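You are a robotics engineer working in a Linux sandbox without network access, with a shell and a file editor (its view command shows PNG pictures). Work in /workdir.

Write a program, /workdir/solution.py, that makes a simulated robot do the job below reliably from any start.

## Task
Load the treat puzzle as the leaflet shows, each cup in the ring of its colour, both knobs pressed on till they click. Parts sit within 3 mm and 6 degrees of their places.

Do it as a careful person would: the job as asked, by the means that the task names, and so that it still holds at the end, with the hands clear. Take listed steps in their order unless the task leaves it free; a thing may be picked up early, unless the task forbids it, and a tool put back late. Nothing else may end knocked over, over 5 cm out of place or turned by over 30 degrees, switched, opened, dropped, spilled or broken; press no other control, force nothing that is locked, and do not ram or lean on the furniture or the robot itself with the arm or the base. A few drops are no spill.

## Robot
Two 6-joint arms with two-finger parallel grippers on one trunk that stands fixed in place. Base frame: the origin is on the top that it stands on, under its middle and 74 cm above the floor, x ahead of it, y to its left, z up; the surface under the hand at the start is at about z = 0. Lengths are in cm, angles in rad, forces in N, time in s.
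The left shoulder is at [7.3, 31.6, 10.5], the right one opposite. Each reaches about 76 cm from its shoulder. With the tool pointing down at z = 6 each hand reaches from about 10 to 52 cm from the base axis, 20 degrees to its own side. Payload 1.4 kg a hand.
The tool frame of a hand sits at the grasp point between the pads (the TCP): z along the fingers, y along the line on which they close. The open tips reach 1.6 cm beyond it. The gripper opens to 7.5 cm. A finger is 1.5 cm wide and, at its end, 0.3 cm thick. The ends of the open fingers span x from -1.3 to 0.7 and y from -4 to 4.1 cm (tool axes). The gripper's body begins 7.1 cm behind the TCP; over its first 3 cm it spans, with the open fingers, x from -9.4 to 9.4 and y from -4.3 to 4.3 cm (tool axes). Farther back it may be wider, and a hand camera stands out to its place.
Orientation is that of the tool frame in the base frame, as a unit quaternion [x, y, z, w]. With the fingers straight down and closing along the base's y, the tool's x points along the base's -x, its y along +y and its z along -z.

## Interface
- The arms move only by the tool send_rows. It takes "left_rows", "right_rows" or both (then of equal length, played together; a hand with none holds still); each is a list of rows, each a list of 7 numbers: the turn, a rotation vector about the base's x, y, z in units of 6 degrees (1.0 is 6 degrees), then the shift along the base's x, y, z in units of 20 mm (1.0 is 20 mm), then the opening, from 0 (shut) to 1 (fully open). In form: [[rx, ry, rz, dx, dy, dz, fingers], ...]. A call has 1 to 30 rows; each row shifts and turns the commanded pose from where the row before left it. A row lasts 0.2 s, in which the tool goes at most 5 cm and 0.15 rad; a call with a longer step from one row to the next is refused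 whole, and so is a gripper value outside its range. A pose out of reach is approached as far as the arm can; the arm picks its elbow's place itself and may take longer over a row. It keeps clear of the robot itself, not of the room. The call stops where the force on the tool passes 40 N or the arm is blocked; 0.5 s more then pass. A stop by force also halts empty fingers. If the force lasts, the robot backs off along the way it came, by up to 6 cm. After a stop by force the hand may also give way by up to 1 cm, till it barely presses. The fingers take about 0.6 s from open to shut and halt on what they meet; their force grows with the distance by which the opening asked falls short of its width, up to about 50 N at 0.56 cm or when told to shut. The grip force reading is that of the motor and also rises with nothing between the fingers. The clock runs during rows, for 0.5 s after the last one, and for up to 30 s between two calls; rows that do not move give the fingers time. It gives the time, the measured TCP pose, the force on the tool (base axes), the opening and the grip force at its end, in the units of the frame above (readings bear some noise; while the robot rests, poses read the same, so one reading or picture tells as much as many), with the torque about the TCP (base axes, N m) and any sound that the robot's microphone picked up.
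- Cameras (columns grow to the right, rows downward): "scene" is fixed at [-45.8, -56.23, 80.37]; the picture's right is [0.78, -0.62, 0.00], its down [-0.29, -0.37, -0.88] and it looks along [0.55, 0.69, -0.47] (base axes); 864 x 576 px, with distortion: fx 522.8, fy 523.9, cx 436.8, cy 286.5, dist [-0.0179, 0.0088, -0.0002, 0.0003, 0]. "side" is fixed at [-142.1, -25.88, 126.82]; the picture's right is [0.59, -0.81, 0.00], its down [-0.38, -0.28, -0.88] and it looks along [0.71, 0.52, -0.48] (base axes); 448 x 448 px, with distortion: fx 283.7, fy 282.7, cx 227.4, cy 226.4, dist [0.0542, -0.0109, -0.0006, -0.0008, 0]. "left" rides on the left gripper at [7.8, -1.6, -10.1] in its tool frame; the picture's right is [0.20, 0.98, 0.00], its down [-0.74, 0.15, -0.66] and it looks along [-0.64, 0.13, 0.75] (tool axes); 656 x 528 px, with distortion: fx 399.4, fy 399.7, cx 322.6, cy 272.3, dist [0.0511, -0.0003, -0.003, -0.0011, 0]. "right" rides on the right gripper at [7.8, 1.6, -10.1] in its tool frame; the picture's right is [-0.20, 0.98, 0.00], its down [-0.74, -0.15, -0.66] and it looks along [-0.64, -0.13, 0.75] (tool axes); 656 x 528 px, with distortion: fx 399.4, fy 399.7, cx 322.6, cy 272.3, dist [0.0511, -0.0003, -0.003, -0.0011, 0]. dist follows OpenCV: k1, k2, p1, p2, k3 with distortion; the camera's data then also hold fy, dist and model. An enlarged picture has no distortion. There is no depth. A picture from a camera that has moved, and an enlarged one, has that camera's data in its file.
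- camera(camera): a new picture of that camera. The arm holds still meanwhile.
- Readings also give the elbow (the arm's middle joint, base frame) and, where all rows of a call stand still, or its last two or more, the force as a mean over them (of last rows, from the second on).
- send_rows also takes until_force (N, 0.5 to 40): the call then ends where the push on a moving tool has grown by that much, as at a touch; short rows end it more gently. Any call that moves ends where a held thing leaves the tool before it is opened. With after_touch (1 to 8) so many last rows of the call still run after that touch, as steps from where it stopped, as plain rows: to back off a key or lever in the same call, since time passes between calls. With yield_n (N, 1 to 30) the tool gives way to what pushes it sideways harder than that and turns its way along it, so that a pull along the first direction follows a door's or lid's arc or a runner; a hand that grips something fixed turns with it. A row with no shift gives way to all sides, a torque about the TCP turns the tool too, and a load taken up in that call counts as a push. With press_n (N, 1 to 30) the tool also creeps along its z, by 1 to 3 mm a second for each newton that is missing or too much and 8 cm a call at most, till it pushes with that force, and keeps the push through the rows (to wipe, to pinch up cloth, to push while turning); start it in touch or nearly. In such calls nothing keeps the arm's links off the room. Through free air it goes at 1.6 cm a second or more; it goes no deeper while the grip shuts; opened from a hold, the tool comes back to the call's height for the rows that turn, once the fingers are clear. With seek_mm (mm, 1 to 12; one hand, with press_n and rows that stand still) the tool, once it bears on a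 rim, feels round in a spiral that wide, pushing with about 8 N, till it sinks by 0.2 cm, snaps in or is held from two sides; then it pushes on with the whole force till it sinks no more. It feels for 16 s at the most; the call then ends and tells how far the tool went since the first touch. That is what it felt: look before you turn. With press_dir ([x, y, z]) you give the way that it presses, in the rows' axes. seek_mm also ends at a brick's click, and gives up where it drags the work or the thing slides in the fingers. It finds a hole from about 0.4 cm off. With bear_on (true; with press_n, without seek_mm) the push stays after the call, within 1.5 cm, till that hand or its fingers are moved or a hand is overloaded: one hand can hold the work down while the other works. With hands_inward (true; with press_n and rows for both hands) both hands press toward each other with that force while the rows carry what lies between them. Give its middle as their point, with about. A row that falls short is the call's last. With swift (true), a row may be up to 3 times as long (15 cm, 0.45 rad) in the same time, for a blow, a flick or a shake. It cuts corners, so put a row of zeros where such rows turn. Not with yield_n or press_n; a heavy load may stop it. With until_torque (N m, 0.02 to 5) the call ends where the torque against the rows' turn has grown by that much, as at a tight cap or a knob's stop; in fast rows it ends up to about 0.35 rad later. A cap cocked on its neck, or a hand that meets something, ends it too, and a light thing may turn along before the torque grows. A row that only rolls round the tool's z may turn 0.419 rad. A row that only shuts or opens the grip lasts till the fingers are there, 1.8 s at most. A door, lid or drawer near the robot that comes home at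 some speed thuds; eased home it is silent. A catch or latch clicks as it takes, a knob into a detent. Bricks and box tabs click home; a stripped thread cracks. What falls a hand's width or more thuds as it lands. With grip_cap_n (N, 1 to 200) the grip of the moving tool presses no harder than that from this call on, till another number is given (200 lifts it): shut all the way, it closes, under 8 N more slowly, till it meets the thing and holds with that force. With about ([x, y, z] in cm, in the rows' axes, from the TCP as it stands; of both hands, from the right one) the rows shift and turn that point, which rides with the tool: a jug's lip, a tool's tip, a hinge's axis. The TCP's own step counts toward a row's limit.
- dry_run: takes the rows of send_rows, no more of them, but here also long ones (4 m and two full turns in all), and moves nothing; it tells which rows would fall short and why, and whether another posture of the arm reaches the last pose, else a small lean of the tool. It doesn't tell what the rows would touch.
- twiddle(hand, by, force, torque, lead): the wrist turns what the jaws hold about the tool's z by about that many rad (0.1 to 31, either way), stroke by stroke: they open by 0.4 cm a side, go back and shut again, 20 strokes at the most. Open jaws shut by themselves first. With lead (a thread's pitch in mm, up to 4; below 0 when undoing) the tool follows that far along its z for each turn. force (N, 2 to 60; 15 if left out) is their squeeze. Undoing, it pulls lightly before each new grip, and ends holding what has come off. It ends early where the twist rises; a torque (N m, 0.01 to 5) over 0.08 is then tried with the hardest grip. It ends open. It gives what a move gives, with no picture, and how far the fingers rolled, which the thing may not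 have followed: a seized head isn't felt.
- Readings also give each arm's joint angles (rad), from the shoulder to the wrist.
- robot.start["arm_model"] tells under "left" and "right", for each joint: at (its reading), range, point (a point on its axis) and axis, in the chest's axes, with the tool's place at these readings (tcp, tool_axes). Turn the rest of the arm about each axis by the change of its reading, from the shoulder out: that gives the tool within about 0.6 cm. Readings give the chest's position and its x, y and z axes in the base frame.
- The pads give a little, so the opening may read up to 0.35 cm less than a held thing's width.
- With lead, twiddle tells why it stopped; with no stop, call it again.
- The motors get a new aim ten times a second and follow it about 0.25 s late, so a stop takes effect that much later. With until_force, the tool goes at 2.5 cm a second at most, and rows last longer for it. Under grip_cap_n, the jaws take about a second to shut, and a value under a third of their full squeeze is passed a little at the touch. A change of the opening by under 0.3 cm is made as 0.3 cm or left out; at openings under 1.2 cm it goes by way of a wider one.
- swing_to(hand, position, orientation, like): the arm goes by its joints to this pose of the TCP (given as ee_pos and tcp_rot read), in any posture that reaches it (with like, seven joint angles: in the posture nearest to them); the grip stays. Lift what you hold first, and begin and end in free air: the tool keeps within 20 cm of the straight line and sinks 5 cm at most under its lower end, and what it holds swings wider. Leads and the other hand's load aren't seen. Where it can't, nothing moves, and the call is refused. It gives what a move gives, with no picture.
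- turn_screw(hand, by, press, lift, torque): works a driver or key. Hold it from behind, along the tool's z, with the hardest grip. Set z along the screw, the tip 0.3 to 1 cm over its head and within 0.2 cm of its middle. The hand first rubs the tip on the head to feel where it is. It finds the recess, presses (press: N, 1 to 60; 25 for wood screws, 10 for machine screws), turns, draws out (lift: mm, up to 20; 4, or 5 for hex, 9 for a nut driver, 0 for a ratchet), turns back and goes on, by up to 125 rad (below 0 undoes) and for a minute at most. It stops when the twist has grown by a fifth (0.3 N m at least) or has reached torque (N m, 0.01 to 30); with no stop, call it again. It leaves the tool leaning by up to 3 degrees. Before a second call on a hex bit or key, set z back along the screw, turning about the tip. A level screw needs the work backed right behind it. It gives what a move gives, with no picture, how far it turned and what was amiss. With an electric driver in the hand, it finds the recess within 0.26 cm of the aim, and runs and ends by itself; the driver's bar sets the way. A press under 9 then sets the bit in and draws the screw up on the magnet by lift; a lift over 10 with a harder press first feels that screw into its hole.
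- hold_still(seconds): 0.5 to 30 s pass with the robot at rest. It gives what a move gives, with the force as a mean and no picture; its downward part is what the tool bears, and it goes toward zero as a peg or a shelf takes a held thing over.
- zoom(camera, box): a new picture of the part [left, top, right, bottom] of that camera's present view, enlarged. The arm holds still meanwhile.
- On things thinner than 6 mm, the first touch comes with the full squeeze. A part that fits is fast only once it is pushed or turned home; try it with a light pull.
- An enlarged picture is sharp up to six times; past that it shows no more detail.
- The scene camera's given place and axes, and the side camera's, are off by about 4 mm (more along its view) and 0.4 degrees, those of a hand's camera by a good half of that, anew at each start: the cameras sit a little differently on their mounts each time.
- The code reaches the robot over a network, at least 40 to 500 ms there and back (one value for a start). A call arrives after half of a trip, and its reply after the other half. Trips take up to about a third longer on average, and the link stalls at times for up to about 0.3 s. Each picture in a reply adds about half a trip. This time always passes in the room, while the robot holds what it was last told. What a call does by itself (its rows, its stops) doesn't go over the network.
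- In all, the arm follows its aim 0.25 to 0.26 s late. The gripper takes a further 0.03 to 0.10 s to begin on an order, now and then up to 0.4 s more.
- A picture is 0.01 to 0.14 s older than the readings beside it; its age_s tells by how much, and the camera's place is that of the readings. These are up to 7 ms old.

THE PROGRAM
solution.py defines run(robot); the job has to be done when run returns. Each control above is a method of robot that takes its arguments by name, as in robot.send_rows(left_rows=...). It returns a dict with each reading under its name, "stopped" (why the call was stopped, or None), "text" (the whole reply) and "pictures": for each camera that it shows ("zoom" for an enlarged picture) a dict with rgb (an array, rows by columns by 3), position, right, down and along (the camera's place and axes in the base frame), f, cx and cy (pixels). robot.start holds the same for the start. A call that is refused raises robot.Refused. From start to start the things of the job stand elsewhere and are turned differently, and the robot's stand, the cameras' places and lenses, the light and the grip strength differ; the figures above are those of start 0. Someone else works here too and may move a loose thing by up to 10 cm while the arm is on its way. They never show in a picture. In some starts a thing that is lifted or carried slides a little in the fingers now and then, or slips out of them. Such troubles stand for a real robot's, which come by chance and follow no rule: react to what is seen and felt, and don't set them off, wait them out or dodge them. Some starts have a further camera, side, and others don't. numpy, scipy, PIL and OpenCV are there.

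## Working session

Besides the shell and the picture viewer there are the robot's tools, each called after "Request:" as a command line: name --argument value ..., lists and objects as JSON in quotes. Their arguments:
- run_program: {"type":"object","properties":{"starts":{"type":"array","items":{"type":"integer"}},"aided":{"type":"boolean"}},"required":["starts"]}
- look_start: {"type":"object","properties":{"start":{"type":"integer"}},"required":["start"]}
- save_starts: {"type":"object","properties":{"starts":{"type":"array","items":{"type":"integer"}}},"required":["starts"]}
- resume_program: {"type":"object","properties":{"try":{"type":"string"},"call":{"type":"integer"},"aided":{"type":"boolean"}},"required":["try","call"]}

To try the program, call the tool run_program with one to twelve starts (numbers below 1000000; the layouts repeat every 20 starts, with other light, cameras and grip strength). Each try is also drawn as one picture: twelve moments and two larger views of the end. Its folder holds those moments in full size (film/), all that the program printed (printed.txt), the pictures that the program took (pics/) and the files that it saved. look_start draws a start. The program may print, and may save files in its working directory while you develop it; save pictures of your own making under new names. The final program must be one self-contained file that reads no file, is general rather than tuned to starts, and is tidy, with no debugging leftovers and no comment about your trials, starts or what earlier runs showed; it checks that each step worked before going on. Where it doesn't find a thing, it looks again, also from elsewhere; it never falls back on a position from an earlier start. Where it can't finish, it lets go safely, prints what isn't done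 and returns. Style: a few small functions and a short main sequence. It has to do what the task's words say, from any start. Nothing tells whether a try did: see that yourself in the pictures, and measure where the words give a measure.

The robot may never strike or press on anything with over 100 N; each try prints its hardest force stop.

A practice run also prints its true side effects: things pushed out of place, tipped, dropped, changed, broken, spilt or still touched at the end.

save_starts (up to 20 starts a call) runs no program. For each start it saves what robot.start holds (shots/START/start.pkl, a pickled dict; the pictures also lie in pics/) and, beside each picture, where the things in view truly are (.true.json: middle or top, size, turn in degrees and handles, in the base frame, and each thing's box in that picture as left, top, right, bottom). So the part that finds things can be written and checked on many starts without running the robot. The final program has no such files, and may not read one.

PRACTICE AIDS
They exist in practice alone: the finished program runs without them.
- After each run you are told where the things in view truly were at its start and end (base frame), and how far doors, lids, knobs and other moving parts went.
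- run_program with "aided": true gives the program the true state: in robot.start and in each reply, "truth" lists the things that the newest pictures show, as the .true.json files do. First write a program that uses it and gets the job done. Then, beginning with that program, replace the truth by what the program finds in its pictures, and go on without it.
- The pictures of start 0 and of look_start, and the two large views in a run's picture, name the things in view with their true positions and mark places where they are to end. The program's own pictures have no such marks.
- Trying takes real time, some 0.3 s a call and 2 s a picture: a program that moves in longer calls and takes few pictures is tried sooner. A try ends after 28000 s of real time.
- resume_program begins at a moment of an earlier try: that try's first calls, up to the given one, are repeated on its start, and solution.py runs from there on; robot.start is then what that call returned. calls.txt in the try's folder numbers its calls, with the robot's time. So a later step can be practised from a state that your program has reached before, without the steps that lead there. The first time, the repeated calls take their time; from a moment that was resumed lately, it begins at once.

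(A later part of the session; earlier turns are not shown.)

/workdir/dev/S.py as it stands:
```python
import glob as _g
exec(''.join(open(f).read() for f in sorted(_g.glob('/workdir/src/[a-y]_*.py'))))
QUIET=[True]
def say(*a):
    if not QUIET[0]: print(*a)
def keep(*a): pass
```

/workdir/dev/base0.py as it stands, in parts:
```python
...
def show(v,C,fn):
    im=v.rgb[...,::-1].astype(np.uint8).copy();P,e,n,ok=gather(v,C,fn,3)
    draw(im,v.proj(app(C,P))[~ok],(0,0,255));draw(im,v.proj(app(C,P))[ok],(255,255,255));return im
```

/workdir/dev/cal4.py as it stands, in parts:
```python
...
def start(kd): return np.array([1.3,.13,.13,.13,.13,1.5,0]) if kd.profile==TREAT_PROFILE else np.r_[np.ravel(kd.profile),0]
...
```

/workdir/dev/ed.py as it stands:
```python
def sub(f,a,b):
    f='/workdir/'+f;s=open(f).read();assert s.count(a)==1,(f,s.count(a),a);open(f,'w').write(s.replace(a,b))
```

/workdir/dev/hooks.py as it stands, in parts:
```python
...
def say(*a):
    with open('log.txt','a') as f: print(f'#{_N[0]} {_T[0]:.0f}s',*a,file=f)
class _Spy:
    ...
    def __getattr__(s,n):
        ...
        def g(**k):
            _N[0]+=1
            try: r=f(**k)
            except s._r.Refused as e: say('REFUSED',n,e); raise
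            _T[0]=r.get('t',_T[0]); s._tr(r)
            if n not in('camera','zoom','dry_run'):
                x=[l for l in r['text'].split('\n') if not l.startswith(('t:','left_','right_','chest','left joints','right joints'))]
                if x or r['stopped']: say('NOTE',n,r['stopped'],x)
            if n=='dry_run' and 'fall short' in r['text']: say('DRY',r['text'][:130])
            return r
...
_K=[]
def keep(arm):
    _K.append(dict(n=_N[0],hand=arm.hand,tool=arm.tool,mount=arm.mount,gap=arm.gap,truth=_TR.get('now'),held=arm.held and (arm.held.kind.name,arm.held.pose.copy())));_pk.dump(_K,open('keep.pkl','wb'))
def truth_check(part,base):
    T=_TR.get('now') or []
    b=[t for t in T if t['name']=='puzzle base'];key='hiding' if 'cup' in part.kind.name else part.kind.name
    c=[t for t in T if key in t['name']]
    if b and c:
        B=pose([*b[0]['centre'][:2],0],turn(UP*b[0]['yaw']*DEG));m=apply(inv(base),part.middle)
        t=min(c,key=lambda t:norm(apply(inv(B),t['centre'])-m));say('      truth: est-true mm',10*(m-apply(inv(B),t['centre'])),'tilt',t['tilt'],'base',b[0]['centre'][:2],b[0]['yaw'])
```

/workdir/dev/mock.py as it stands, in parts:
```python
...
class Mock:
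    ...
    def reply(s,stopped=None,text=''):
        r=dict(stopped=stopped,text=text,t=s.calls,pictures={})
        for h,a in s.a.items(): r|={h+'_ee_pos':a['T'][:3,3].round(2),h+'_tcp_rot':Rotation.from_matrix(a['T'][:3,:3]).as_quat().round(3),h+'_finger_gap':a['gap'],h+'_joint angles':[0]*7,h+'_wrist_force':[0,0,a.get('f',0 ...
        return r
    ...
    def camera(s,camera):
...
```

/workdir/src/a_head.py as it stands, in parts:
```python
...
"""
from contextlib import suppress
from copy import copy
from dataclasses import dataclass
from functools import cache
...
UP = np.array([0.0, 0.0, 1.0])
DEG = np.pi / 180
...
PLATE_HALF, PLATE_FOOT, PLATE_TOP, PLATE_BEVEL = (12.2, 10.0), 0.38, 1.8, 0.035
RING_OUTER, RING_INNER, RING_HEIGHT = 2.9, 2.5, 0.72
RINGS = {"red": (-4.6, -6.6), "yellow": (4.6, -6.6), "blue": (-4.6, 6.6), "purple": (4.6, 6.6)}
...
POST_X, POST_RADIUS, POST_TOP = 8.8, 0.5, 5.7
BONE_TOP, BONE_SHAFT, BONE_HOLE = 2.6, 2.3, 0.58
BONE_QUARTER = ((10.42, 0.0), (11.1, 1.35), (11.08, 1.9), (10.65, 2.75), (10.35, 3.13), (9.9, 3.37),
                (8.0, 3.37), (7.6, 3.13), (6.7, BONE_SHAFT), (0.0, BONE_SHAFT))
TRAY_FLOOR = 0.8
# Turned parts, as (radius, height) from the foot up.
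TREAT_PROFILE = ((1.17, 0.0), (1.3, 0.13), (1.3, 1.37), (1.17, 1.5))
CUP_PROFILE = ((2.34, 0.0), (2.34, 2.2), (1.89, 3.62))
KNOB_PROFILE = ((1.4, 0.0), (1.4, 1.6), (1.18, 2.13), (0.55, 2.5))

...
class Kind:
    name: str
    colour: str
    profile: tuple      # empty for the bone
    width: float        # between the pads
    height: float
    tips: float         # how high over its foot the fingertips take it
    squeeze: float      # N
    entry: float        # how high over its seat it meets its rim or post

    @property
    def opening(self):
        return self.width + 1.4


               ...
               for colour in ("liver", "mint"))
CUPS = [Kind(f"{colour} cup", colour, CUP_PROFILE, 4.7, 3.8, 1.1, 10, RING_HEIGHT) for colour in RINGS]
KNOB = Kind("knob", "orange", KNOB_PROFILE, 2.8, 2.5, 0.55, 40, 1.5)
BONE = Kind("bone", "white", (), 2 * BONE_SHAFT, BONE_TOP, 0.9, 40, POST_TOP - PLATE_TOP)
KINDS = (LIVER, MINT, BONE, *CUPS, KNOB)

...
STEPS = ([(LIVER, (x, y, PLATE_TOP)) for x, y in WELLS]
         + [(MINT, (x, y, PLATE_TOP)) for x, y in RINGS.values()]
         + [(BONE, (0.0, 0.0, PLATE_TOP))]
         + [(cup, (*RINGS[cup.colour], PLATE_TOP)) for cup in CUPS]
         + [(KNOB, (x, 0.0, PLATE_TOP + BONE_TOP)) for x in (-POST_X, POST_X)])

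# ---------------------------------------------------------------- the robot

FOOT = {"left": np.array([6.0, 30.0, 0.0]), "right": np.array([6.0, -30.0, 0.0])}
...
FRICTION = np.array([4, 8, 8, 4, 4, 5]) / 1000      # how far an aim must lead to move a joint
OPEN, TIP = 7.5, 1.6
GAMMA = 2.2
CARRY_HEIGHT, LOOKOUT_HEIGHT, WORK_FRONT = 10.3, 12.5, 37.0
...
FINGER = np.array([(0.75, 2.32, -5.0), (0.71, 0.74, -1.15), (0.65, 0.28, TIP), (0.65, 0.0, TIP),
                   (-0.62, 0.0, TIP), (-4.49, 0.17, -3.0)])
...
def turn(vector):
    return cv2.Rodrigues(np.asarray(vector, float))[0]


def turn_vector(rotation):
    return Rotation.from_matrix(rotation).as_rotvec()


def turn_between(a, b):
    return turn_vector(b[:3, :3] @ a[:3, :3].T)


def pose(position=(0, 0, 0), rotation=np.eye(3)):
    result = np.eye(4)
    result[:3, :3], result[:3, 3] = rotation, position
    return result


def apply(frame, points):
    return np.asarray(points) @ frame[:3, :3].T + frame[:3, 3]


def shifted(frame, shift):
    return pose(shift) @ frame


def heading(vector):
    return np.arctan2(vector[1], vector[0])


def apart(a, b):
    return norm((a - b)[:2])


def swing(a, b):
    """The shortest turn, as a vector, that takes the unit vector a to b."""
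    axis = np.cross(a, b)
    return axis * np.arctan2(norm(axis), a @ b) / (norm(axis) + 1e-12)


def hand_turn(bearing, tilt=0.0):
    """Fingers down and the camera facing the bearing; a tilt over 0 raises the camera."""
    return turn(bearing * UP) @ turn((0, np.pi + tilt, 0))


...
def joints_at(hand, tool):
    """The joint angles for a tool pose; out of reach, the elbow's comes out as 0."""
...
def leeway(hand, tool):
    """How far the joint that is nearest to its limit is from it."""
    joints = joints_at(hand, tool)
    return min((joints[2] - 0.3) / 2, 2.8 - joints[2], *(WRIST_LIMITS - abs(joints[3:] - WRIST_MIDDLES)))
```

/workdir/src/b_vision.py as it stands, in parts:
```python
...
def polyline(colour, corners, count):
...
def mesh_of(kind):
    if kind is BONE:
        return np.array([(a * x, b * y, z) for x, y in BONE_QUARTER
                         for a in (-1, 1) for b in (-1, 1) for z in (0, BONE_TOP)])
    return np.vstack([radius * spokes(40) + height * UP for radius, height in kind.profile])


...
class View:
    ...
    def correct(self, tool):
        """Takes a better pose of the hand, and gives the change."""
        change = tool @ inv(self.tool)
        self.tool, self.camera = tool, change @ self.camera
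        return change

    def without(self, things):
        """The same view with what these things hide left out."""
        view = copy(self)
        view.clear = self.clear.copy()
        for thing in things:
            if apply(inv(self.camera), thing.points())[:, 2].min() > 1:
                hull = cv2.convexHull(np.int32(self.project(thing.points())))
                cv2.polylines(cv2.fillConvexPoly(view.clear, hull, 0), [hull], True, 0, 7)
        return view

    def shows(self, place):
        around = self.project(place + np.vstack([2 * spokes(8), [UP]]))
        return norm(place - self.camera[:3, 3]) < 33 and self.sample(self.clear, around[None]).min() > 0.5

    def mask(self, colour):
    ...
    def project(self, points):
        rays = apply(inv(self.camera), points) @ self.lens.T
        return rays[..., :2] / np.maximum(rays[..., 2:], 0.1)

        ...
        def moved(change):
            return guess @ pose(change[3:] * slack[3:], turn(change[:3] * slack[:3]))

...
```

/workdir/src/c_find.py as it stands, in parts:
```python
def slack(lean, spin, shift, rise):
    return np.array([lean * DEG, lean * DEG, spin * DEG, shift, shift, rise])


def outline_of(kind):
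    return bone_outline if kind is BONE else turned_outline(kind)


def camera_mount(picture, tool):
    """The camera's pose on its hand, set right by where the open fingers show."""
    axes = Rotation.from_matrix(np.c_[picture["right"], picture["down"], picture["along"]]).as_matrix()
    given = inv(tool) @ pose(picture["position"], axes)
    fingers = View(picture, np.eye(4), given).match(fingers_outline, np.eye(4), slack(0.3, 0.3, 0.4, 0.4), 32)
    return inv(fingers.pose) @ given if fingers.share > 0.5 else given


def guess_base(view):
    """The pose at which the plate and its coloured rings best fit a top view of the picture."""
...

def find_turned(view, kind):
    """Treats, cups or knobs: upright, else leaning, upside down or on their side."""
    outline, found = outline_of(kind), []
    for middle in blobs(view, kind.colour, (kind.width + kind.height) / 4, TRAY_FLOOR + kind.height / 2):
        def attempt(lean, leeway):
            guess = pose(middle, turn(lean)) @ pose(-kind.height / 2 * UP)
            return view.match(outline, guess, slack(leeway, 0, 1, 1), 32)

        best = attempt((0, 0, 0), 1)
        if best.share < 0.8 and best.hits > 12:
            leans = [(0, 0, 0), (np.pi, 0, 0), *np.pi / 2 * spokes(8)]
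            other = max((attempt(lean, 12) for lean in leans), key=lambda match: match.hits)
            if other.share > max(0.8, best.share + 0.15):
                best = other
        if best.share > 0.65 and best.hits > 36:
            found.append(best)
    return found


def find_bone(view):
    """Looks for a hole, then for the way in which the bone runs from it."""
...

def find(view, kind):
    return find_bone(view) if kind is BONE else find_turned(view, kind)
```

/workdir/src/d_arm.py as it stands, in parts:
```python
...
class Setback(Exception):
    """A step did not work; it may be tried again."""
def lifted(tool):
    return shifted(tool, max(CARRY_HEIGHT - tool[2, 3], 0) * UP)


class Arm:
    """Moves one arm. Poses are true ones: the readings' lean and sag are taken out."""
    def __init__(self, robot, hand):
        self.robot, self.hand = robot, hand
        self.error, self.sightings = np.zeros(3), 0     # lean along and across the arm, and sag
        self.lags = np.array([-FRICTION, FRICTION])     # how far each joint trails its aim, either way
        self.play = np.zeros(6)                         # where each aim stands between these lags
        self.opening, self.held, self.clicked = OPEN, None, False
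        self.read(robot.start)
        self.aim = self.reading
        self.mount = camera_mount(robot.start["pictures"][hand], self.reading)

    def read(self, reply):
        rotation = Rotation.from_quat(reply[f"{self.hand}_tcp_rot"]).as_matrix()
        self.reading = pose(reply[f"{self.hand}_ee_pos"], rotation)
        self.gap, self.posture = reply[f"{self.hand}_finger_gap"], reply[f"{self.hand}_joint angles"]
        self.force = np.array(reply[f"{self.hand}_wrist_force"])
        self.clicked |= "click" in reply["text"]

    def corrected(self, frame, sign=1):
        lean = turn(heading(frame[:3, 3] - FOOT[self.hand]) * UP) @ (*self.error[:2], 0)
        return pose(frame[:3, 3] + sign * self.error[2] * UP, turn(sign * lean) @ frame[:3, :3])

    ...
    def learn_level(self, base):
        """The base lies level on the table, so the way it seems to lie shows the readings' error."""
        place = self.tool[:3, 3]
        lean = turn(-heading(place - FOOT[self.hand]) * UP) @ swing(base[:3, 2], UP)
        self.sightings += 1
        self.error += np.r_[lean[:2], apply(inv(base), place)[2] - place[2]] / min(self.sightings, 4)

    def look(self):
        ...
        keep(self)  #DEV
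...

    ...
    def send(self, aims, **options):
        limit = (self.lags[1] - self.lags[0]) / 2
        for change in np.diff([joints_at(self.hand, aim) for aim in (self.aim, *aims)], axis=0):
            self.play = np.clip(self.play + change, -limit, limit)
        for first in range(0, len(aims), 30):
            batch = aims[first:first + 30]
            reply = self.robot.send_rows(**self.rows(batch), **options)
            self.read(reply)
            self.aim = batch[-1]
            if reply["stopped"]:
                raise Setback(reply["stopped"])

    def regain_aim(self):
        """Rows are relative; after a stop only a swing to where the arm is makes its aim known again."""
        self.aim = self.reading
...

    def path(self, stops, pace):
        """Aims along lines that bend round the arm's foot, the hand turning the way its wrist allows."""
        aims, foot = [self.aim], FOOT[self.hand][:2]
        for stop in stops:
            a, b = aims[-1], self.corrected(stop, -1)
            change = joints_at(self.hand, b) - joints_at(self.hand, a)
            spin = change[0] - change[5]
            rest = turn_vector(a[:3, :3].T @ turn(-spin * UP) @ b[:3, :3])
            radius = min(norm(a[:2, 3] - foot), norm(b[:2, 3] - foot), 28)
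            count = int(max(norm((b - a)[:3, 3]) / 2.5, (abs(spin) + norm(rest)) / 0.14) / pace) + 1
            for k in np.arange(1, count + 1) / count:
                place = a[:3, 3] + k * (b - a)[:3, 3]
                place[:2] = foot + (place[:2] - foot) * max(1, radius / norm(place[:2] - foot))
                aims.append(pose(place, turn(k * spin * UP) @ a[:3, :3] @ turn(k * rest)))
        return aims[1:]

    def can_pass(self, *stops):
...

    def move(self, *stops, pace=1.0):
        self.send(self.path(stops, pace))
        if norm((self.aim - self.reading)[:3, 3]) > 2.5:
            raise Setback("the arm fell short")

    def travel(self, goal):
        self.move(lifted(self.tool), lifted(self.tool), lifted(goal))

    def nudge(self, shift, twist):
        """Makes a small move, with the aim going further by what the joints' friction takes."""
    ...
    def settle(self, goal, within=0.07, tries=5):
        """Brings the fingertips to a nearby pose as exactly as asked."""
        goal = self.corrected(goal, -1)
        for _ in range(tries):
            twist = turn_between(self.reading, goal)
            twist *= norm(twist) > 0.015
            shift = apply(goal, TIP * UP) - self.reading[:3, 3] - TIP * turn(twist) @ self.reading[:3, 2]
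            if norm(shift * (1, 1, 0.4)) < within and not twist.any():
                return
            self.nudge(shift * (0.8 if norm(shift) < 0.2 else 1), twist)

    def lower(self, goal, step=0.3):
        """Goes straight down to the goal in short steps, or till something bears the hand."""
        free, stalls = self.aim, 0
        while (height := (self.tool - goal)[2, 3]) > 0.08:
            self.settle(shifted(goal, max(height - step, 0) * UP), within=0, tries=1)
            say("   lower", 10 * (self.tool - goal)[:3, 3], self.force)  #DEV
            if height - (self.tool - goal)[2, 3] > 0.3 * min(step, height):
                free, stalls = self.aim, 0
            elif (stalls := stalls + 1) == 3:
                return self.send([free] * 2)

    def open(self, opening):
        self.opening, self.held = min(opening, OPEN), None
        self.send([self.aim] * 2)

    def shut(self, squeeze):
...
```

```bash
cd /workdir && cp -r src /tmp/src_013 && python3 - <<'E'
import sys;sys.path.insert(0,'dev')
from ed import sub
A='src/a_head.py'
sub(A,"BONE_TOP, BONE_SHAFT, BONE_HOLE = 2.6, 2.3, 0.58","BONE_TOP, BONE_SHAFT, BONE_NECK, BONE_HOLE = 2.6, 2.3, 6.7, 0.58")
sub(A,"(6.7, BONE_SHAFT)","(BONE_NECK, BONE_SHAFT)")
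sub(A,"((1.17, 0.0), (1.3, 0.13), (1.3, 1.37), (1.17, 1.5))","((1.15, 0.0), (1.3, 0.15), (1.3, 1.35), (1.15, 1.5))")
sub(A,"((2.34, 0.0), (2.34, 2.2), (1.89, 3.62))","((2.35, 0.0), (2.35, 2.2), (1.9, 3.62))")
sub(A,"(1.4, 1.6), (1.18, 2.13)","(1.4, 1.68), (1.18, 2.13)")
sub(A,"""    tips: float         # how high over its foot the fingertips take it
    squeeze: float      # N
    entry: float        # how high""","""    tips: float = 0     # how high over its foot the fingertips take it
    squeeze: float = 0  # N
    entry: float = 0    # how high""")
sub(A,"1.1, 10, RING_HEIGHT","1.1, 15, RING_HEIGHT")
sub(A,"0.55, 40, 1.5)","0.55, 40, POST_TOP - PLATE_TOP - BONE_TOP)")
sub(A,"KINDS = (","RING = Kind(\"ring\", \"\", ((RING_OUTER, 0.0), (RING_OUTER, RING_HEIGHT)), 2 * RING_OUTER, RING_HEIGHT)\nKINDS = (")
B='src/b_vision.py'
sub(B,"""        for thing in things:
            if apply(inv(self.camera), thing.points())[:, 2].min() > 1:
                hull = cv2.convexHull(np.int32(self.project(thing.points())))""","""        for piece in [piece for thing in things for piece in thing.pieces()]:
            if apply(inv(self.camera), piece)[:, 2].min() > 1:
                hull = cv2.convexHull(np.int32(self.project(piece)))""")
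C='src/c_find.py'
sub(C,"""        if best.share > 0.65 and best.hits > 36:
            found.append(best)
    return found
""","""        if kind.profile is TREAT_PROFILE and best.pose[2, 2] < 0:
            best.pose = best.pose @ pose(kind.height * UP, turn((np.pi, 0, 0)))
        found.append(best)
    return [match for match in found if match.share > 0.65]
""")
D='src/d_arm.py'
sub(D,"""        self.opening, self.held, self.clicked = OPEN, None, False
""","""        self.opening, self.clicked = OPEN, False
        self.held, self.source = None, None             # a part in tool axes, and where the tool took it
""")
sub(D,"""        self.force = np.array(reply[f"{self.hand}_wrist_force"])
        self.clicked |= "click" in reply["text"]
""","""        self.force = np.array(reply[f"{self.hand}_wrist_force"])  #DEV
        self.clicked |= bool(re.search("heard:.*(click|snap)", reply["text"]))
""")
sub(A,"from contextlib","import re\nfrom contextlib")
sub(D,"""            if reply["stopped"]:
                raise Setback(reply["stopped"])
""","""            trouble = reply["stopped"] or ("out of reach" in reply["text"]) * "out of reach"
            if self.held and ("left the tool" in trouble or self.gap < self.held.kind.width - 1.2):
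                trouble, self.held = f"the {self.held.kind.name} has slipped", None
            if trouble:
                self.regain_aim()
                raise Setback(trouble)
""")
sub(D,"""        goal = self.corrected(goal, -1)
        for _ in range(tries):
            twist = turn_between(self.reading, goal)
            twist *= norm(twist) > 0.015
            shift = apply(goal, TIP * UP) - self.reading[:3, 3] - TIP * turn(twist) @ self.reading[:3, 2]
            if norm(shift * (1, 1, 0.4)) < within and not twist.any():
                return
            self.nudge(shift * (0.8 if norm(shift) < 0.2 else 1), twist)
""","""        goal = self.corrected(goal, -1)
        for _ in range(tries):
            twist = turn_between(self.reading, goal)
            twist *= norm(twist) > 0.015
            shift = apply(goal, TIP * UP) - self.reading[:3, 3] - TIP * turn(twist) @ self.reading[:3, 2]
            if norm(shift * (1, 1, 0.4)) < within and not twist.any():
                return
            self.nudge(shift * (0.8 if norm(shift) < 0.2 else 1), twist)
            self.check_free()
""")
sub(D,"""        self.send(self.path(stops, pace))
        if norm((self.aim - self.reading)[:3, 3]) > 2.5:
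            raise Setback("the arm fell short")
""","""        self.send(self.path(stops, pace))
        self.check_free()
""")
sub(D,"""    def path(self""","""    def check_free(self):
        strain(self)  #DEV
        if norm((self.aim - self.reading)[:3, 3]) > 2.5:
            self.regain_aim()
            raise Setback("something is in the hand's way")

    def path(self""")
sub(D,"""    def open(self""","""    def press(self, forces, **options):
        \"\"\"Pushes along the fingers with one force after the other, till a click is heard.\"\"\"
        for force in forces:
            if not self.clicked:
                with suppress(Setback):
                    self.send([self.aim] * 6, press_n=force, **options)
                say("   press", force, options, self.tool[:3, 3].round(2).tolist(), self.force, self.clicked)  #DEV
        self.regain_aim()

    def open(self""")
sub(D,"""            say("   lower", 10 * (self.tool - goal)[:3, 3], self.force)  #DEV
""","""            say("     lower", 10 * (self.tool - goal)[:3, 3], self.force, 10 * (self.aim - self.reading)[:3, 3])  #DEV
""")
E
cat > src/e_table.py <<'E'
# ---------------------------------------------------------------- what lies where

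@dataclass(eq=False)
class Thing:
    kind: Kind
    pose: np.ndarray

    @property
    def middle(self):
        return apply(self.pose, self.kind.height / 2 * UP)

    @property
    def fallen(self):
        return self.pose[2, 2] < np.cos(35 * DEG)

    def points(self):
        return apply(self.pose, mesh_of(self.kind))

    def pieces(self):
        """Its points in convex groups."""
        along = mesh_of(self.kind)[:, 0]
        groups = (abs(along) <= BONE_NECK, along >= BONE_NECK, along <= -BONE_NECK)
        return [self.points()[group] for group in groups if group.any()]

    def pillars(self):
        """Upright cylinders (x, y, radius, top) that together cover it."""
        discs = [(0, 0, self.kind.width / 2)]
        if self.kind is BONE:
            discs = ([(x, 0, BONE_SHAFT) for x in range(-8, 9, 2)]
                     + [(x, y, 1.8) for x in (-9.3, 9.3) for y in (-1.6, 1.6)])
        top = self.points()[:, 2].max()
        return [(*apply(self.pose, (x, y, self.kind.height / 2))[:2], radius, top) for x, y, radius in discs]


def rings(base, colours=RINGS):
    return [Thing(RING, base @ pose((*RINGS[colour], PLATE_TOP))) for colour in colours if colour in RINGS]


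def off_ring(view, kind, base):
    """The view without the ring of a cup's own colour, against which its edge does not show."""
    return view.without(rings(base, [kind.colour]))


class Table:
    """What the cameras have shown so far."""

    def __init__(self):
        self.base, self.done = None, 0      # the base's pose, and how many steps are done
        self.middle = np.array([WORK_FRONT - 10, 0.0, 0.0])
        self.loose, self.vacated = [], []   # parts still to fit, and parts as they stood when taken
        self.failures = []                  # the tool's poses at setbacks
        self.unseen = self.grid(13)         # the places that the present round of searching has left

    def fitted(self, base):
        return [Thing(kind, base @ pose(seat)) for kind, seat in STEPS[:self.done]]

    def of_kind(self, kind, near=None, within=2.5):
        return [thing for thing in self.loose
                if thing.kind is kind and (near is None or apart(thing.middle, near) < within)]

    def grid(self, step):
        """Places all over the work area, apart from those where the robot stands."""
        places = [np.array([x, y, 2.0]) for x in np.arange(50, 0, -step)
                  for y in self.middle[1] + step * np.arange(-(42 // step), 42 // step + 1)]
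        return [place for place in places if all(apart(place, foot) > 7 for foot in (*FOOT.values(), 0))]

    def on_base(self, thing):
        return (abs(apply(inv(self.base), thing.middle)[:2]) < PLATE_HALF).all()

    def match_base(self, view, guess, slack, reach):
        return view.without(self.fitted(guess)).match(base_outline, guess, slack, reach)

    def note_base(self, arm, view):
        """The base's pose as this picture shows it, or None."""
        if np.sum(view.mask("teal") * view.clear) < 3000:
            return None
        matches = []
        for guess, least in [(guess_base(view), 110)] + [(self.base, 45)] * (self.base is not None):
            match = self.match_base(view, guess, slack(3, 3, 1, 1), 45)
            say("   base", match.hits, round(float(match.share), 2))  #DEV
            matches += [match] * int(match.hits > least and match.share > 0.55)
        if not matches:
            return None
        best = max(matches, key=lambda match: match.hits)
        if best.hits > 180 or (best.hits > 110 and not arm.sightings):
            arm.learn_level(best.pose)
        base = view.correct(arm.tool) @ best.pose
        if self.base is None:
            self.middle = base[:3, 3]
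            self.unseen = self.grid(13)
        self.base = pose((*base[:2, 3], 0), turn(heading(base[:, 0]) * UP))
        return base

    def loose_in(self, view, base):
        """The parts in a picture that are not fitted yet; one may have dropped into the next seat."""
        matches = [(match, kind) for kind in KINDS for match in find(view, off_ring(view, kind, base), kind)]
        for kind, seat in STEPS[self.done:][:1]:
            match = off_ring(view, kind, base).match(outline_of(kind), base @ pose(seat), slack(4, 2, 0.5, 0.5))
            matches += [(match, kind)] * int(match.share > 0.55)
        seen = self.fitted(base)
        for match, kind in sorted(matches, key=lambda pair: -pair[0].share):
            thing = Thing(kind, match.pose)
            if (match.hits > (20 if kind in CUPS and self.on_base(thing) else 36)
                    and -1.5 < thing.middle[2] < 8 and norm(thing.middle - view.camera[:3, 3]) < 40
                    and all(apart(thing.middle, other.middle) > 2 if other.kind.profile is kind.profile
                            else norm(thing.middle - other.middle) > 0.3 for other in seen)):
                seen.append(thing)
        return seen[self.done:]

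    def note(self, arm, view):
        """Takes in all that a picture shows, and gives the base's pose in it, or None."""
        base = self.note_base(arm, view)
        if self.base is None:
            return None
        seen = self.loose_in(view, self.base if base is None else base)

        def outdated(old):
            return (any(new.kind is old.kind and (old.kind in (BONE, *CUPS) or apart(new.middle, old.middle) < 2.5)
                        for new in seen)
                    or old.kind is not BONE and view.shows(old.middle))

        self.loose = [old for old in self.loose if not outdated(old)] + seen
        self.unseen = [place for place in self.unseen if not view.shows(place)]
        say("   seen", arm.hand, " ".join(f"{t.kind.name[:4]}{t.pose[:3, 3].round(1)}" + (f"L{t.pose[2, 2]:.2f}" * int(t.pose[2, 2] < .99)) for t in seen))  #DEV
        return base

    def pillars(self, but=None):
        """All that the hand could run into, as upright cylinders (x, y, radius, top)."""
        rim = np.array([(1, 1, 0), (-1, 1, 0), (-1, -1, 0), (1, -1, 0), (1, 1, 0)]) * (np.r_[PLATE_HALF, 0] - 2)
        discs = [(place, 2, PLATE_TOP) for place in polyline("", rim, 40)[1]]
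        discs += [((x, 0, 0), POST_RADIUS, POST_TOP) for x in (-POST_X, POST_X)]
        things = self.loose + self.fitted(self.base) + rings(self.base)
        return np.array([(*apply(self.base, place)[:2], radius, top) for place, radius, top in discs]
                        + [pillar for thing in things if thing is not but for pillar in thing.pillars()])

    def spots_for(self, thing):
        """Free, level places where it can be put down: those where parts as large have stood."""
        spots = [old.pose[:3, 3] for old in self.vacated if old.kind.width > thing.kind.width - 0.3]
        return [pose(spot) for spot in spots
                if clearance(spot[None], self.pillars(but=thing)) > thing.kind.width / 2 + 0.7]


E
cat > src/f_plan.py <<'E'
# ---------------------------------------------------------------- choosing a grip

@dataclass
class Carry:
    """A way to move a thing: the tool's poses to take it and to put it, as (cost, pose), the best first."""
    thing: Thing
    hand: str
    takes: list
    puts: list
    extra: float

    @property
    def cost(self):
        return self.takes[0][0] + self.puts[0][0] + self.extra


@cache
def gripper_points(opening):
    """Points all over the fingers and the underside of the gripper's body, in tool axes."""
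    points = [(x, y, -7.1) for x in np.linspace(-9.4, 9.4, 15) for y in np.linspace(-4.3, 4.3, 7)]
    for z in np.linspace(-6, TIP, 12):
        edge, thickness = -0.62 - 0.88 * (TIP - z), np.interp(z, FINGER[:3, 2], FINGER[:3, 1])
        points += [(edge + k * (0.7 - edge), side * (opening / 2 + k * thickness), z)
                   for k in np.linspace(0, 1, 6) for side in (-1, 1)]
    return np.array(points)


def clearance(points, pillars):
    aside = norm(points[:, None, :2] - pillars[:, :2], axis=2) - pillars[:, 2]
    return np.maximum(aside, 2 * (points[:, None, 2] - pillars[:, 3])).min()


def awkwardness(hand, tool, kind, pillars):
    """How near a pose comes to the joints' limits, to other things and to unknown ground beyond them."""
    room = min(leeway(hand, tool), leeway(hand, shifted(lifted(tool), UP)))
    points = apply(tool, gripper_points(kind.opening))
    if room < 0.04 or points[:, 2].min() < -1.5:
        return np.inf
    pillars = pillars[norm(pillars[:, :2] - apply(tool, TIP * UP)[:2], axis=1) > 1]
    beyond = (points[:, 0] - 0.6 * points[:, 2]).max() - max(pillars[:, 0].max(), tool[0, 3], WORK_FRONT)
    return (10 * max(1.2 - clearance(points, pillars), 0) ** 2 + 4 * max(0.25 - room, 0)
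            + 0.3 * max(beyond - 1, 0) + 0.15 * abs(joints_at(hand, tool)[5]))


def rated(table, hand, thing, tools, facing=None):
    """The tool poses that are in reach, as (cost, pose), the best first."""
    options, pillars = [], table.pillars(but=thing)
    for tool in tools:
        cost = awkwardness(hand, tool, thing.kind, pillars)
        cost += sum(apart(old[:3, 3], tool[:3, 3]) < 3 and norm(turn_between(old, tool)) < 0.3
                    for old in table.failures)
        if facing is not None:
            cost += 0.04 * (facing - tool[:3, 3])[:2] @ tool[:2, 0]
        if cost < np.inf:
            options.append((cost, tool))
    return sorted(options, key=lambda option: option[0])


def all_round(frame, grip, kind):
    return [frame @ pose(rotation=turn(spin * DEG * UP)) @ grip for spin in range(0, 360, 180 if kind is BONE else 15)]


def pads_at(place, bearing, tilt):
    return pose(place, hand_turn(bearing, tilt)) @ pose((PAD - TIP) * UP)


def carries(table, thing, goal):
    """The ways to take a standing thing to a goal."""
    kind, tilts = thing.kind, np.array([0, -8, -16, -24, 8, 16]) * DEG
    for hand, tilt, offset in product(FOOT, tilts, (-2, 0, -4.5) if kind is BONE else (0,)):
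        grip = pads_at((offset, 0, kind.tips + PAD + 0.55 * abs(tilt)), 0, tilt)
        takes = rated(table, hand, thing, all_round(thing.pose, grip, kind))
        puts = takes and rated(table, hand, thing, all_round(goal, grip, kind), table.base[:3, 3])
        if puts:
            yield Carry(thing, hand, takes, puts, 8 * tilt ** 2)


def relays(table, thing, goal):
    """The ways to put a thing down where it can be taken on to its goal."""
    for spot in table.spots_for(thing):
        onward = [carry.cost for carry in carries(table, Thing(thing.kind, spot), goal)]
        if onward and apart(spot[:3, 3], thing.middle) > 2:
            yield from (replace(carry, extra=carry.extra + min(onward)) for carry in carries(table, thing, spot))


def rightings(table, thing):
    """The ways to tip a fallen thing back: the hand takes it leaning one way and puts it leaning the other."""
    spots = table.spots_for(thing)[-3:]
    if not table.on_base(thing):
        spots.append(pose((*thing.middle[:2], thing.points()[:, 2].min())))
    for hand, bearing, side, tilt in product(FOOT, np.arange(0, 360, 15) * DEG, (1, -1), (35, 20, 0)):
        axis = turn(-bearing * UP) @ thing.pose[:3, 2]
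        if abs(axis[1]) < 0.14 and side * axis[0] > -0.2:
            take = pads_at(thing.middle + 0.1 * UP, bearing, side * tilt * DEG)
            put = pads_at((0, 0, 0), 0, -side * 35 * DEG)
            put = shifted(put, -apply(put @ inv(take), thing.points())[:, 2].min() * UP)
            takes = rated(table, hand, thing, [take])
            puts = takes and rated(table, hand, thing, [tool for spot in spots
                                                        for tool in all_round(spot, put, thing.kind)[::2]])
            if puts:
                yield Carry(thing, hand, takes, puts, (35 - tilt) / 5)


E
cat > src/g_look.py <<'E'
# ---------------------------------------------------------------- looking round

class Stuck(Exception):
    """The job cannot be finished."""


class Bench:
    """Both arms and what they know of the table."""

    def __init__(self, robot):
        self.arms, self.table = {hand: Arm(robot, hand) for hand in FOOT}, Table()
        self.arm = self.arms["left"]        # the one at work

    def rest(self, hand):
        arm, bearing = self.arms[hand], np.sign(FOOT[hand][1]) * 35 * DEG
        tool = pose(FOOT[hand] + turn(bearing * UP) @ (22, 0, LOOKOUT_HEIGHT), hand_turn(bearing))
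        if norm((tool - arm.tool)[:3, 3]) > 3:
            arm.travel(tool)

    def use(self, hand):
        """Gives an arm, with the other one out of its way."""
        self.rest("left" if hand == "right" else "right")
        self.arm = self.arms[hand]
        return self.arm


def lookouts(table, hand, place, aside):
    """Poses over the work area from which a hand's camera sees a place."""
    for distance, angle, tilt in product((4, 12, 20), (0, 0.6, -0.6, 1.2, -1.2), (0, -15 * DEG)):
        bearing = heading(place - FOOT[hand]) + aside + angle
        spot = (*place[:2], LOOKOUT_HEIGHT) - turn(bearing * UP) @ (distance, 0, 0)
        tool = pose(spot, hand_turn(bearing, tilt))
        if (13 < spot[0] < WORK_FRONT and abs(spot - table.middle)[1] < 36 and apart(spot, FOOT[hand]) > 17
                and (distance > 4 or not tilt) and leeway(hand, tool) > 0.06):
            yield tool


def look_at(bench, place, aside=0.0, hands=tuple(FOOT)):
    for hand in sorted(hands, key=lambda hand: apart(place, FOOT[hand])):
        for tool in islice(lookouts(bench.table, hand, place, aside), 5):
            arm = bench.use(hand)
            if arm.can_pass(tool):
                arm.travel(tool, OPEN)
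                say("LOOK", hand, place[:2], tool[:2, 3])  #DEV
                return bench.table.note(arm, arm.look())


def search(bench, name, found, near):
    """Looks over the table from near to far, and again from other sides, till found() holds."""
    table, asides = bench.table, [0.0, 0.0, 0.5, -0.5]
    while not found():
        if not table.unseen:
            table.unseen, asides = table.grid(6), asides[1:]
            if not asides:
                raise Stuck(f"no {name} found")
        place = table.unseen.pop(np.argmin([apart(place, near) for place in table.unseen]))
        look_at(bench, place, asides[0])


def find_base(bench):
    """Finds the base, and shows it to each hand so that both know which way is level."""
    table = bench.table
    search(bench, "base", lambda: table.base is not None, table.middle)
    for hand, aside in product(FOOT, (0, 0.4, -0.4)):
        if not bench.arms[hand].sightings:
            look_at(bench, table.base[:3, 3], aside, [hand])


E
cat > src/h_steps.py <<'E'
# ---------------------------------------------------------------- taking and putting down

def choose(bench, options):
    """The best carry that the arm can really go, as (thing, tool pose to take it, tool pose to put it)."""
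    def first(rated_tools, passes):
        return next((tool for cost, tool in rated_tools[:10] if cost < rated_tools[0][0] + 4 and passes(tool)), None)

    for carry in sorted(options, key=lambda carry: carry.cost)[:10]:
        arm = bench.use(carry.hand)
        here = first(carry.takes, lambda tool: arm.can_pass(*down_to(tool)))
        if here is not None:
            there = first(carry.puts, lambda tool: arm.can_pass(lifted(here), *down_to(tool)))
            if there is not None:
                say("PLAN", carry.thing.kind.name, carry.hand, round(carry.cost, 1), "tilt", round(np.arcsin(here[2, 0]) / DEG), here[:3, 3], round(heading(-here[:, 0]) / DEG), there[:3, 3], round(heading(-there[:, 0]) / DEG))  #DEV
                return carry.thing, here, there


def down_to(tool):
    """The way down to a pose, and on by as much as the cameras may shift it toward the robot."""
    return lifted(tool), tool, shifted(tool, (-0.5, 0, -0.3))


def spun_like(frame, like, kind):
    """The same pose of a part, turned about its own axis till its y runs as the other's does."""
    spin = heading(frame[:3, :3].T @ like[:3, 1]) - np.pi / 2
    return frame @ pose(rotation=turn((np.round(spin / np.pi) * np.pi if kind is BONE else spin) * UP))


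def hover(table, arm, thing, tool):
    """Goes over a thing and looks at it again, as it may have been moved."""
    arm.travel(tool, thing.kind.opening)
    table.loose.remove(thing)
    table.note(arm, arm.look())
    near = table.of_kind(thing.kind, thing.middle)
    if not near:
        raise Setback(f"the {thing.kind.name} is not where it was seen")
    return min(near, key=lambda other: apart(other.middle, thing.middle))


def take(table, arm, thing, tool):
    kind, grip = thing.kind, inv(spun_like(thing.pose, tool, thing.kind)) @ tool
    planned = awkwardness(arm.hand, tool, kind, table.pillars(but=thing))
    thing = hover(table, arm, thing, tool)
    thing.pose = spun_like(thing.pose, tool, kind)
    if (awkwardness(arm.hand, thing.pose @ grip, kind, table.pillars(but=thing)) > planned + 3
            or norm(turn_between(tool, thing.pose @ grip)) > 15 * DEG):
        raise Setback(f"the {kind.name} needs another grip")
    for height in (kind.height - kind.tips + 0.9, 0.3):
        arm.settle(shifted(thing.pose @ grip, height * UP), within=0.15)
        match = off_ring(arm.look(), kind, table.base).match(outline_of(kind), thing.pose, slack(0.5, 1, 0.4, 0.4))
        say("   pick", 10 * (match.pose - thing.pose)[:3, 3], match.hits, round(match.share, 2))  #DEV
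        if match.share < 0.45:
            raise Setback(f"the {kind.name} has moved")
        thing.pose = match.pose
    arm.settle(thing.pose @ grip, within=0.1, tries=2)
    arm.shut(kind.squeeze)
    say("   shut", 10 * (arm.tool - thing.pose @ grip)[:3, 3], arm.gap)  #DEV
    if abs(arm.gap - kind.width) > 0.6:
        raise Setback(f"the fingers missed the {kind.name}")
    held = inv(arm.tool) @ thing.pose
    squared = pose(held[:3, 3] * (1, 0, 1), turn(swing(held[:3, 1], np.eye(3)[1])) @ held[:3, :3])
    arm.held, arm.source = Thing(kind, squared), arm.tool
    table.loose.remove(thing)
    if not (thing.fallen or table.on_base(thing)):
        table.vacated.append(thing)
    arm.move(shifted(arm.tool, UP), pace=0.2)


def put_down(arm, tool):
    """Lowers the held part till it stands, about at that pose of the tool."""
    arm.travel(tool)
    arm.settle(shifted(tool, 0.8 * UP), within=0.3)
    arm.lower(shifted(tool, -1.2 * UP))


def let_go(arm):
    arm.open(arm.gap + 1.1)
    arm.move(lifted(arm.tool), pace=0.3)
    arm.open(OPEN)


# ---------------------------------------------------------------- fitting a part

def in_hand(arm):
    return Thing(arm.held.kind, arm.tool @ arm.held.pose)


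def survey(table, arm, seat):
    """From over the seat, measures how the part lies in the fingers, and gives the base's pose."""
    view, part, expected = arm.look(), in_hand(arm), apply(table.base, seat)
    kept = view.match(outline_of(part.kind), part.pose, slack(0.3, 0.5, 0.05, 0.05), 5)
    slid = view.match(outline_of(part.kind), part.pose, np.array([DEG, 8 * DEG, DEG, 0.5, 0.05, 0.7]), 32)
    best = slid if slid.share > 0.5 and slid.hits > 1.4 * kept.hits + 3 else kept
    say("   held", 10 * (inv(part.pose) @ best.pose)[:3, 3], turn_vector((inv(part.pose) @ best.pose)[:3, :3]) / DEG, kept.hits, slid.hits, round(best.share, 2), "SLID" * (best is slid))  #DEV
    if best.share < 0.3:
        raise Setback(f"the {part.kind.name} has turned in the fingers")
    arm.held.pose = inv(view.tool) @ best.pose
    base = table.note(arm, view.without([in_hand(arm)]))
    if base is None or apart(apply(base, seat), expected) > 3:
        raise Setback("the base is not where it was seen")
    if table.of_kind(part.kind, apply(base, seat)):
        raise Setback(f"a {part.kind.name} is in the way")
    return base


def sight(table, view, base, part):
    """The base's pose in a picture from close by."""
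    match = table.match_base(view.without([part]), base, slack(0.5, 0.7, 0.4, 0.4), 20)
    say("   sight", match.hits, round(match.share, 2), 10 * (match.pose - base)[:3, 3])  #DEV
    if match.hits < 25 or match.share < 0.4:
        raise Setback("the base has moved")
    return match.pose


def offset(part, goal):
    """The part's pose in the frame of its goal."""
    return inv(spun_like(goal, part.pose, part.kind)) @ part.pose


def tool_for(arm, goal):
    """The tool's pose that brings the held part to the goal."""
    return spun_like(goal, arm.tool, arm.held.kind) @ inv(arm.held.pose)


def line_up(table, arm, base, seat):
    """Brings the held part right over its seat, just clear of the rim or post."""
    over = pose(seat + (arm.held.kind.entry + 0.3) * UP)
    arm.settle(tool_for(arm, base @ shifted(over, 0.3 * UP)), within=0.15)
    for attempt in range(8):
        base = sight(table, arm.look(), base, in_hand(arm))
        truth_check(in_hand(arm), base)  #DEV
        miss = offset(in_hand(arm), base @ over)[:3, 3]
        say("   miss", 10 * miss)  #DEV
        if norm(miss * (1, 1, 0.2)) < 0.08 + 0.01 * attempt:
            return base
        arm.settle(tool_for(arm, base @ over), within=0.06)
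    raise Setback(f"the {arm.held.kind.name} does not line up")


def insert(table, arm, base, seat):
    """Lowers the lined-up part into its seat, and tells whether it is home."""
    kind, goal = arm.held.kind, base @ pose(seat)
    arm.clicked = False
    arm.lower(tool_for(arm, goal))
    if kind.profile is not TREAT_PROFILE and offset(in_hand(arm), goal)[2, 3] > 0.6 * kind.entry:
        arm.press([10], seek_mm=5)
    if kind is KNOB:
        arm.press([12, 16, 20, 24, 27, 30, 30])
        return arm.clicked
    miss = offset(in_hand(arm), sight(table, arm.look(), base, in_hand(arm)) @ pose(seat))[:3, 3]
    say("   seated?", 10 * miss)  #DEV
    return norm(miss[:2]) < 0.3 and miss[2] < 0.15 + 0.25 * min(kind.entry, 1)


def release(table, arm, base, seat):
    """Lets go of the fitted part and sees that it stays."""
    part = in_hand(arm)
    kind = part.kind
    arm.open(kind.width + 0.9)
    arm.settle(shifted(arm.tool, (kind.height - kind.tips + 0.5) * UP), tries=1)
    view = arm.look()
    base = sight(table, view, base, part)
    match = off_ring(view, kind, base).match(outline_of(kind), base @ pose(seat), slack(0.5, 1, 0.3, 0.03), 12)
    say("RESULT", kind.name, 10 * (inv(base @ pose(seat)) @ match.pose)[:3, 3], match.hits, round(match.share, 2))  #DEV
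    truth_check(Thing(kind, match.pose), base)  #DEV
    if match.share < 0.4 or apart(match.pose[:3, 3], apply(base, seat)) > 0.4:
        raise Setback(f"the {kind.name} has not stayed in its seat")


def fit(table, arm, seat, tool):
    for _ in range(2):
        arm.travel(tool)
        base = line_up(table, arm, survey(table, arm, seat), seat)
        if insert(table, arm, base, seat):
            return release(table, arm, base, seat)
    raise Setback(f"the {arm.held.kind.name} does not go in")


# ---------------------------------------------------------------- the job

def clear_hand(arm):
    """Puts back what the hand still holds, and lifts it clear."""
    if arm.held:
        with suppress(Setback):
            put_down(arm, arm.source)
    let_go(arm)


def attempt(bench, kind, seat):
    """Fits a known part and gives True, or else brings one to where it can be fitted from."""
    table, goal = bench.table, bench.table.base @ pose(seat)
    things = [thing for thing in table.of_kind(kind) if table.on_base(thing)] or table.of_kind(kind)
    direct = choose(bench, [carry for thing in things if not thing.fallen for carry in carries(table, thing, goal)])
    plan = direct or choose(bench, [carry for thing in things for carry in (
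        rightings(table, thing) if thing.fallen else relays(table, thing, goal))])
    if not plan:
        table.loose = [thing for thing in table.loose if thing not in things]
        raise Setback(f"no way to take the {kind.name}")
    thing, here, there = plan
    take(table, bench.arm, thing, here)
    if direct:
        fit(table, bench.arm, seat, there)
    else:
        bench.arm.source = there
    return bool(direct)


def fill(bench, kind, seat):
    """Does one step of the leaflet."""
    table = bench.table
    near = next((old.middle for old in table.vacated if old.kind is kind), None)
    for again in range(ATTEMPTS):
        try:
            if again:
                clear_hand(bench.arm)
                near = bench.arm.tool[:3, 3]
                table.unseen = table.grid(13)
                table.note(bench.arm, bench.arm.look())
            if table.base is None:
                find_base(bench)
            search(bench, kind.name, lambda: table.of_kind(kind), table.middle if near is None else near)
            if attempt(bench, kind, seat):
                return
        except (Setback, bench.arm.robot.Refused) as setback:
            say("SETBACK", setback)  #DEV
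            print(f"Trying again: {setback}")
            table.failures.append(bench.arm.tool)
    raise Stuck(f"the {kind.name} could not be fitted")


def run(robot):
    robot = _Spy(robot)  #DEV
    bench = Bench(robot)
    try:
        for kind, seat in STEPS:
            fill(bench, kind, seat)
            bench.table.done += 1
        print("The puzzle is loaded.")
    except Stuck as reason:
        print(f"Stopped: {reason}. Not fitted:", ", ".join(kind.name for kind, _ in STEPS[bench.table.done:]))
    for hand, arm in bench.arms.items():
        with suppress(Setback, robot.Refused):
            clear_hand(arm)
            bench.rest(hand)
E
python3 - <<'E'
import sys;sys.path.insert(0,'dev')
from ed import sub
A='src/a_head.py';C='src/c_find.py';D='src/d_arm.py'
sub(A,"OPEN, TIP = 7.5, 1.6\n","OPEN, TIP, PAD = 7.5, 1.6, 0.45         # the widest gap; the tips beyond the TCP; the grip behind the tips\n")
sub(A,"import dataclass","import dataclass, replace")
sub(A,"# ---------------------------------------------------------------- the robot","ATTEMPTS = 12\n\n# ---------------------------------------------------------------- the robot")
sub(C,"def find_turned(view, kind):","def find_turned(view, trusted, kind):")
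sub(C,"return view.match(outline, guess, slack(leeway","return trusted.match(outline, guess, slack(leeway")
sub(C,"""def find(view, kind):
    return find_bone(view) if kind is BONE else find_turned(view, kind)""","""def find(view, trusted, kind):
    \"\"\"Looks for parts all over the view, and matches them where its edges are trusted.\"\"\"
    return find_bone(view) if kind is BONE else find_turned(view, trusted, kind)""")
sub(D,"""    def travel(self, goal):
        self.move(lifted(self.tool), lifted(self.tool), lifted(goal))
""","""    def travel(self, goal, opening=None):
        \"\"\"Rises, and goes to over the goal.\"\"\"
        if self.tool[2, 3] < CARRY_HEIGHT - 1:
            self.move(lifted(self.tool), pace=0.6)
        self.opening = opening or self.opening
        self.move(lifted(self.tool), lifted(goal))
""")
sub(D,"""        self.aim = self.reading
        self.mount = camera_mount(robot.start["pictures"][hand], self.reading)
""","""        self.mount = camera_mount(robot.start["pictures"][hand], self.reading)
        self.regain_aim()
""")
H='dev/hooks.py'
sub(H,"'left joints','right joints'))]","'left joints','right joints','stops so far'))]")
sub(H,"say('NOTE',n,r['stopped'],x)","say('NOTE',n,[l[:110] for l in x])")
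sub(H,"_K=[]","def strain(arm):\n    d=(arm.aim-arm.reading)[:3,3]\n    if norm(d)>1.5: say('   STRAIN',10*d,arm.force)\n_K=[]")
sub('dev/S.py',"def keep","def strain(*a): pass\ndef keep")
E
grep -n "def match" src/b_vision.py; cat dev/t3.py
```

```text
201:    def match(self, outline, guess, slack, reach=20):
from util import *
import time
def layout(s):
    T={}
    for c in ['scene','left','right','side']:
        for t in json.load(open(f'../shots/{s}/pics/000_{c}.true.json'))['things']: T[(t['name'],tuple(t['centre']))]=t
    tb=Table();cups=list(CUPS);np.random.default_rng(s).shuffle(cups)
    for (n,_),t in T.items():
        if n=='puzzle base': tb.base=tpose(t)
        k={'liver treat':LIVER,'mint treat':MINT,'lock knob':KNOB,'bone cover':BONE}.get(n) or (cups.pop() if n=='hiding cup' else None)
        if k: tb.loose.append(Thing(k,tpose(t)))
    return tb
if __name__=='__main__':
  for s in range(20):
    tb=layout(s);o='';t0=time.time()
    for k,seat in STEPS:
        th=tb.of_kind(k)
        if th:
            c=carries(tb,FOOT,th[0],tb.base@pose(seat));tb.loose.remove(th[0])
            o+=k.name[:2]+':'+(f"{c[0][1][0]}{c[0][0]:.1f}"+(f"t{np.degrees(np.arcsin(-c[0][2][0,2])):.0f}" if abs(c[0][2][0,2])>.01 else '') if c else 'NONE')+' '
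        tb.done+=1
    print(s,o,f'{time.time()-t0:.0f}s')
```

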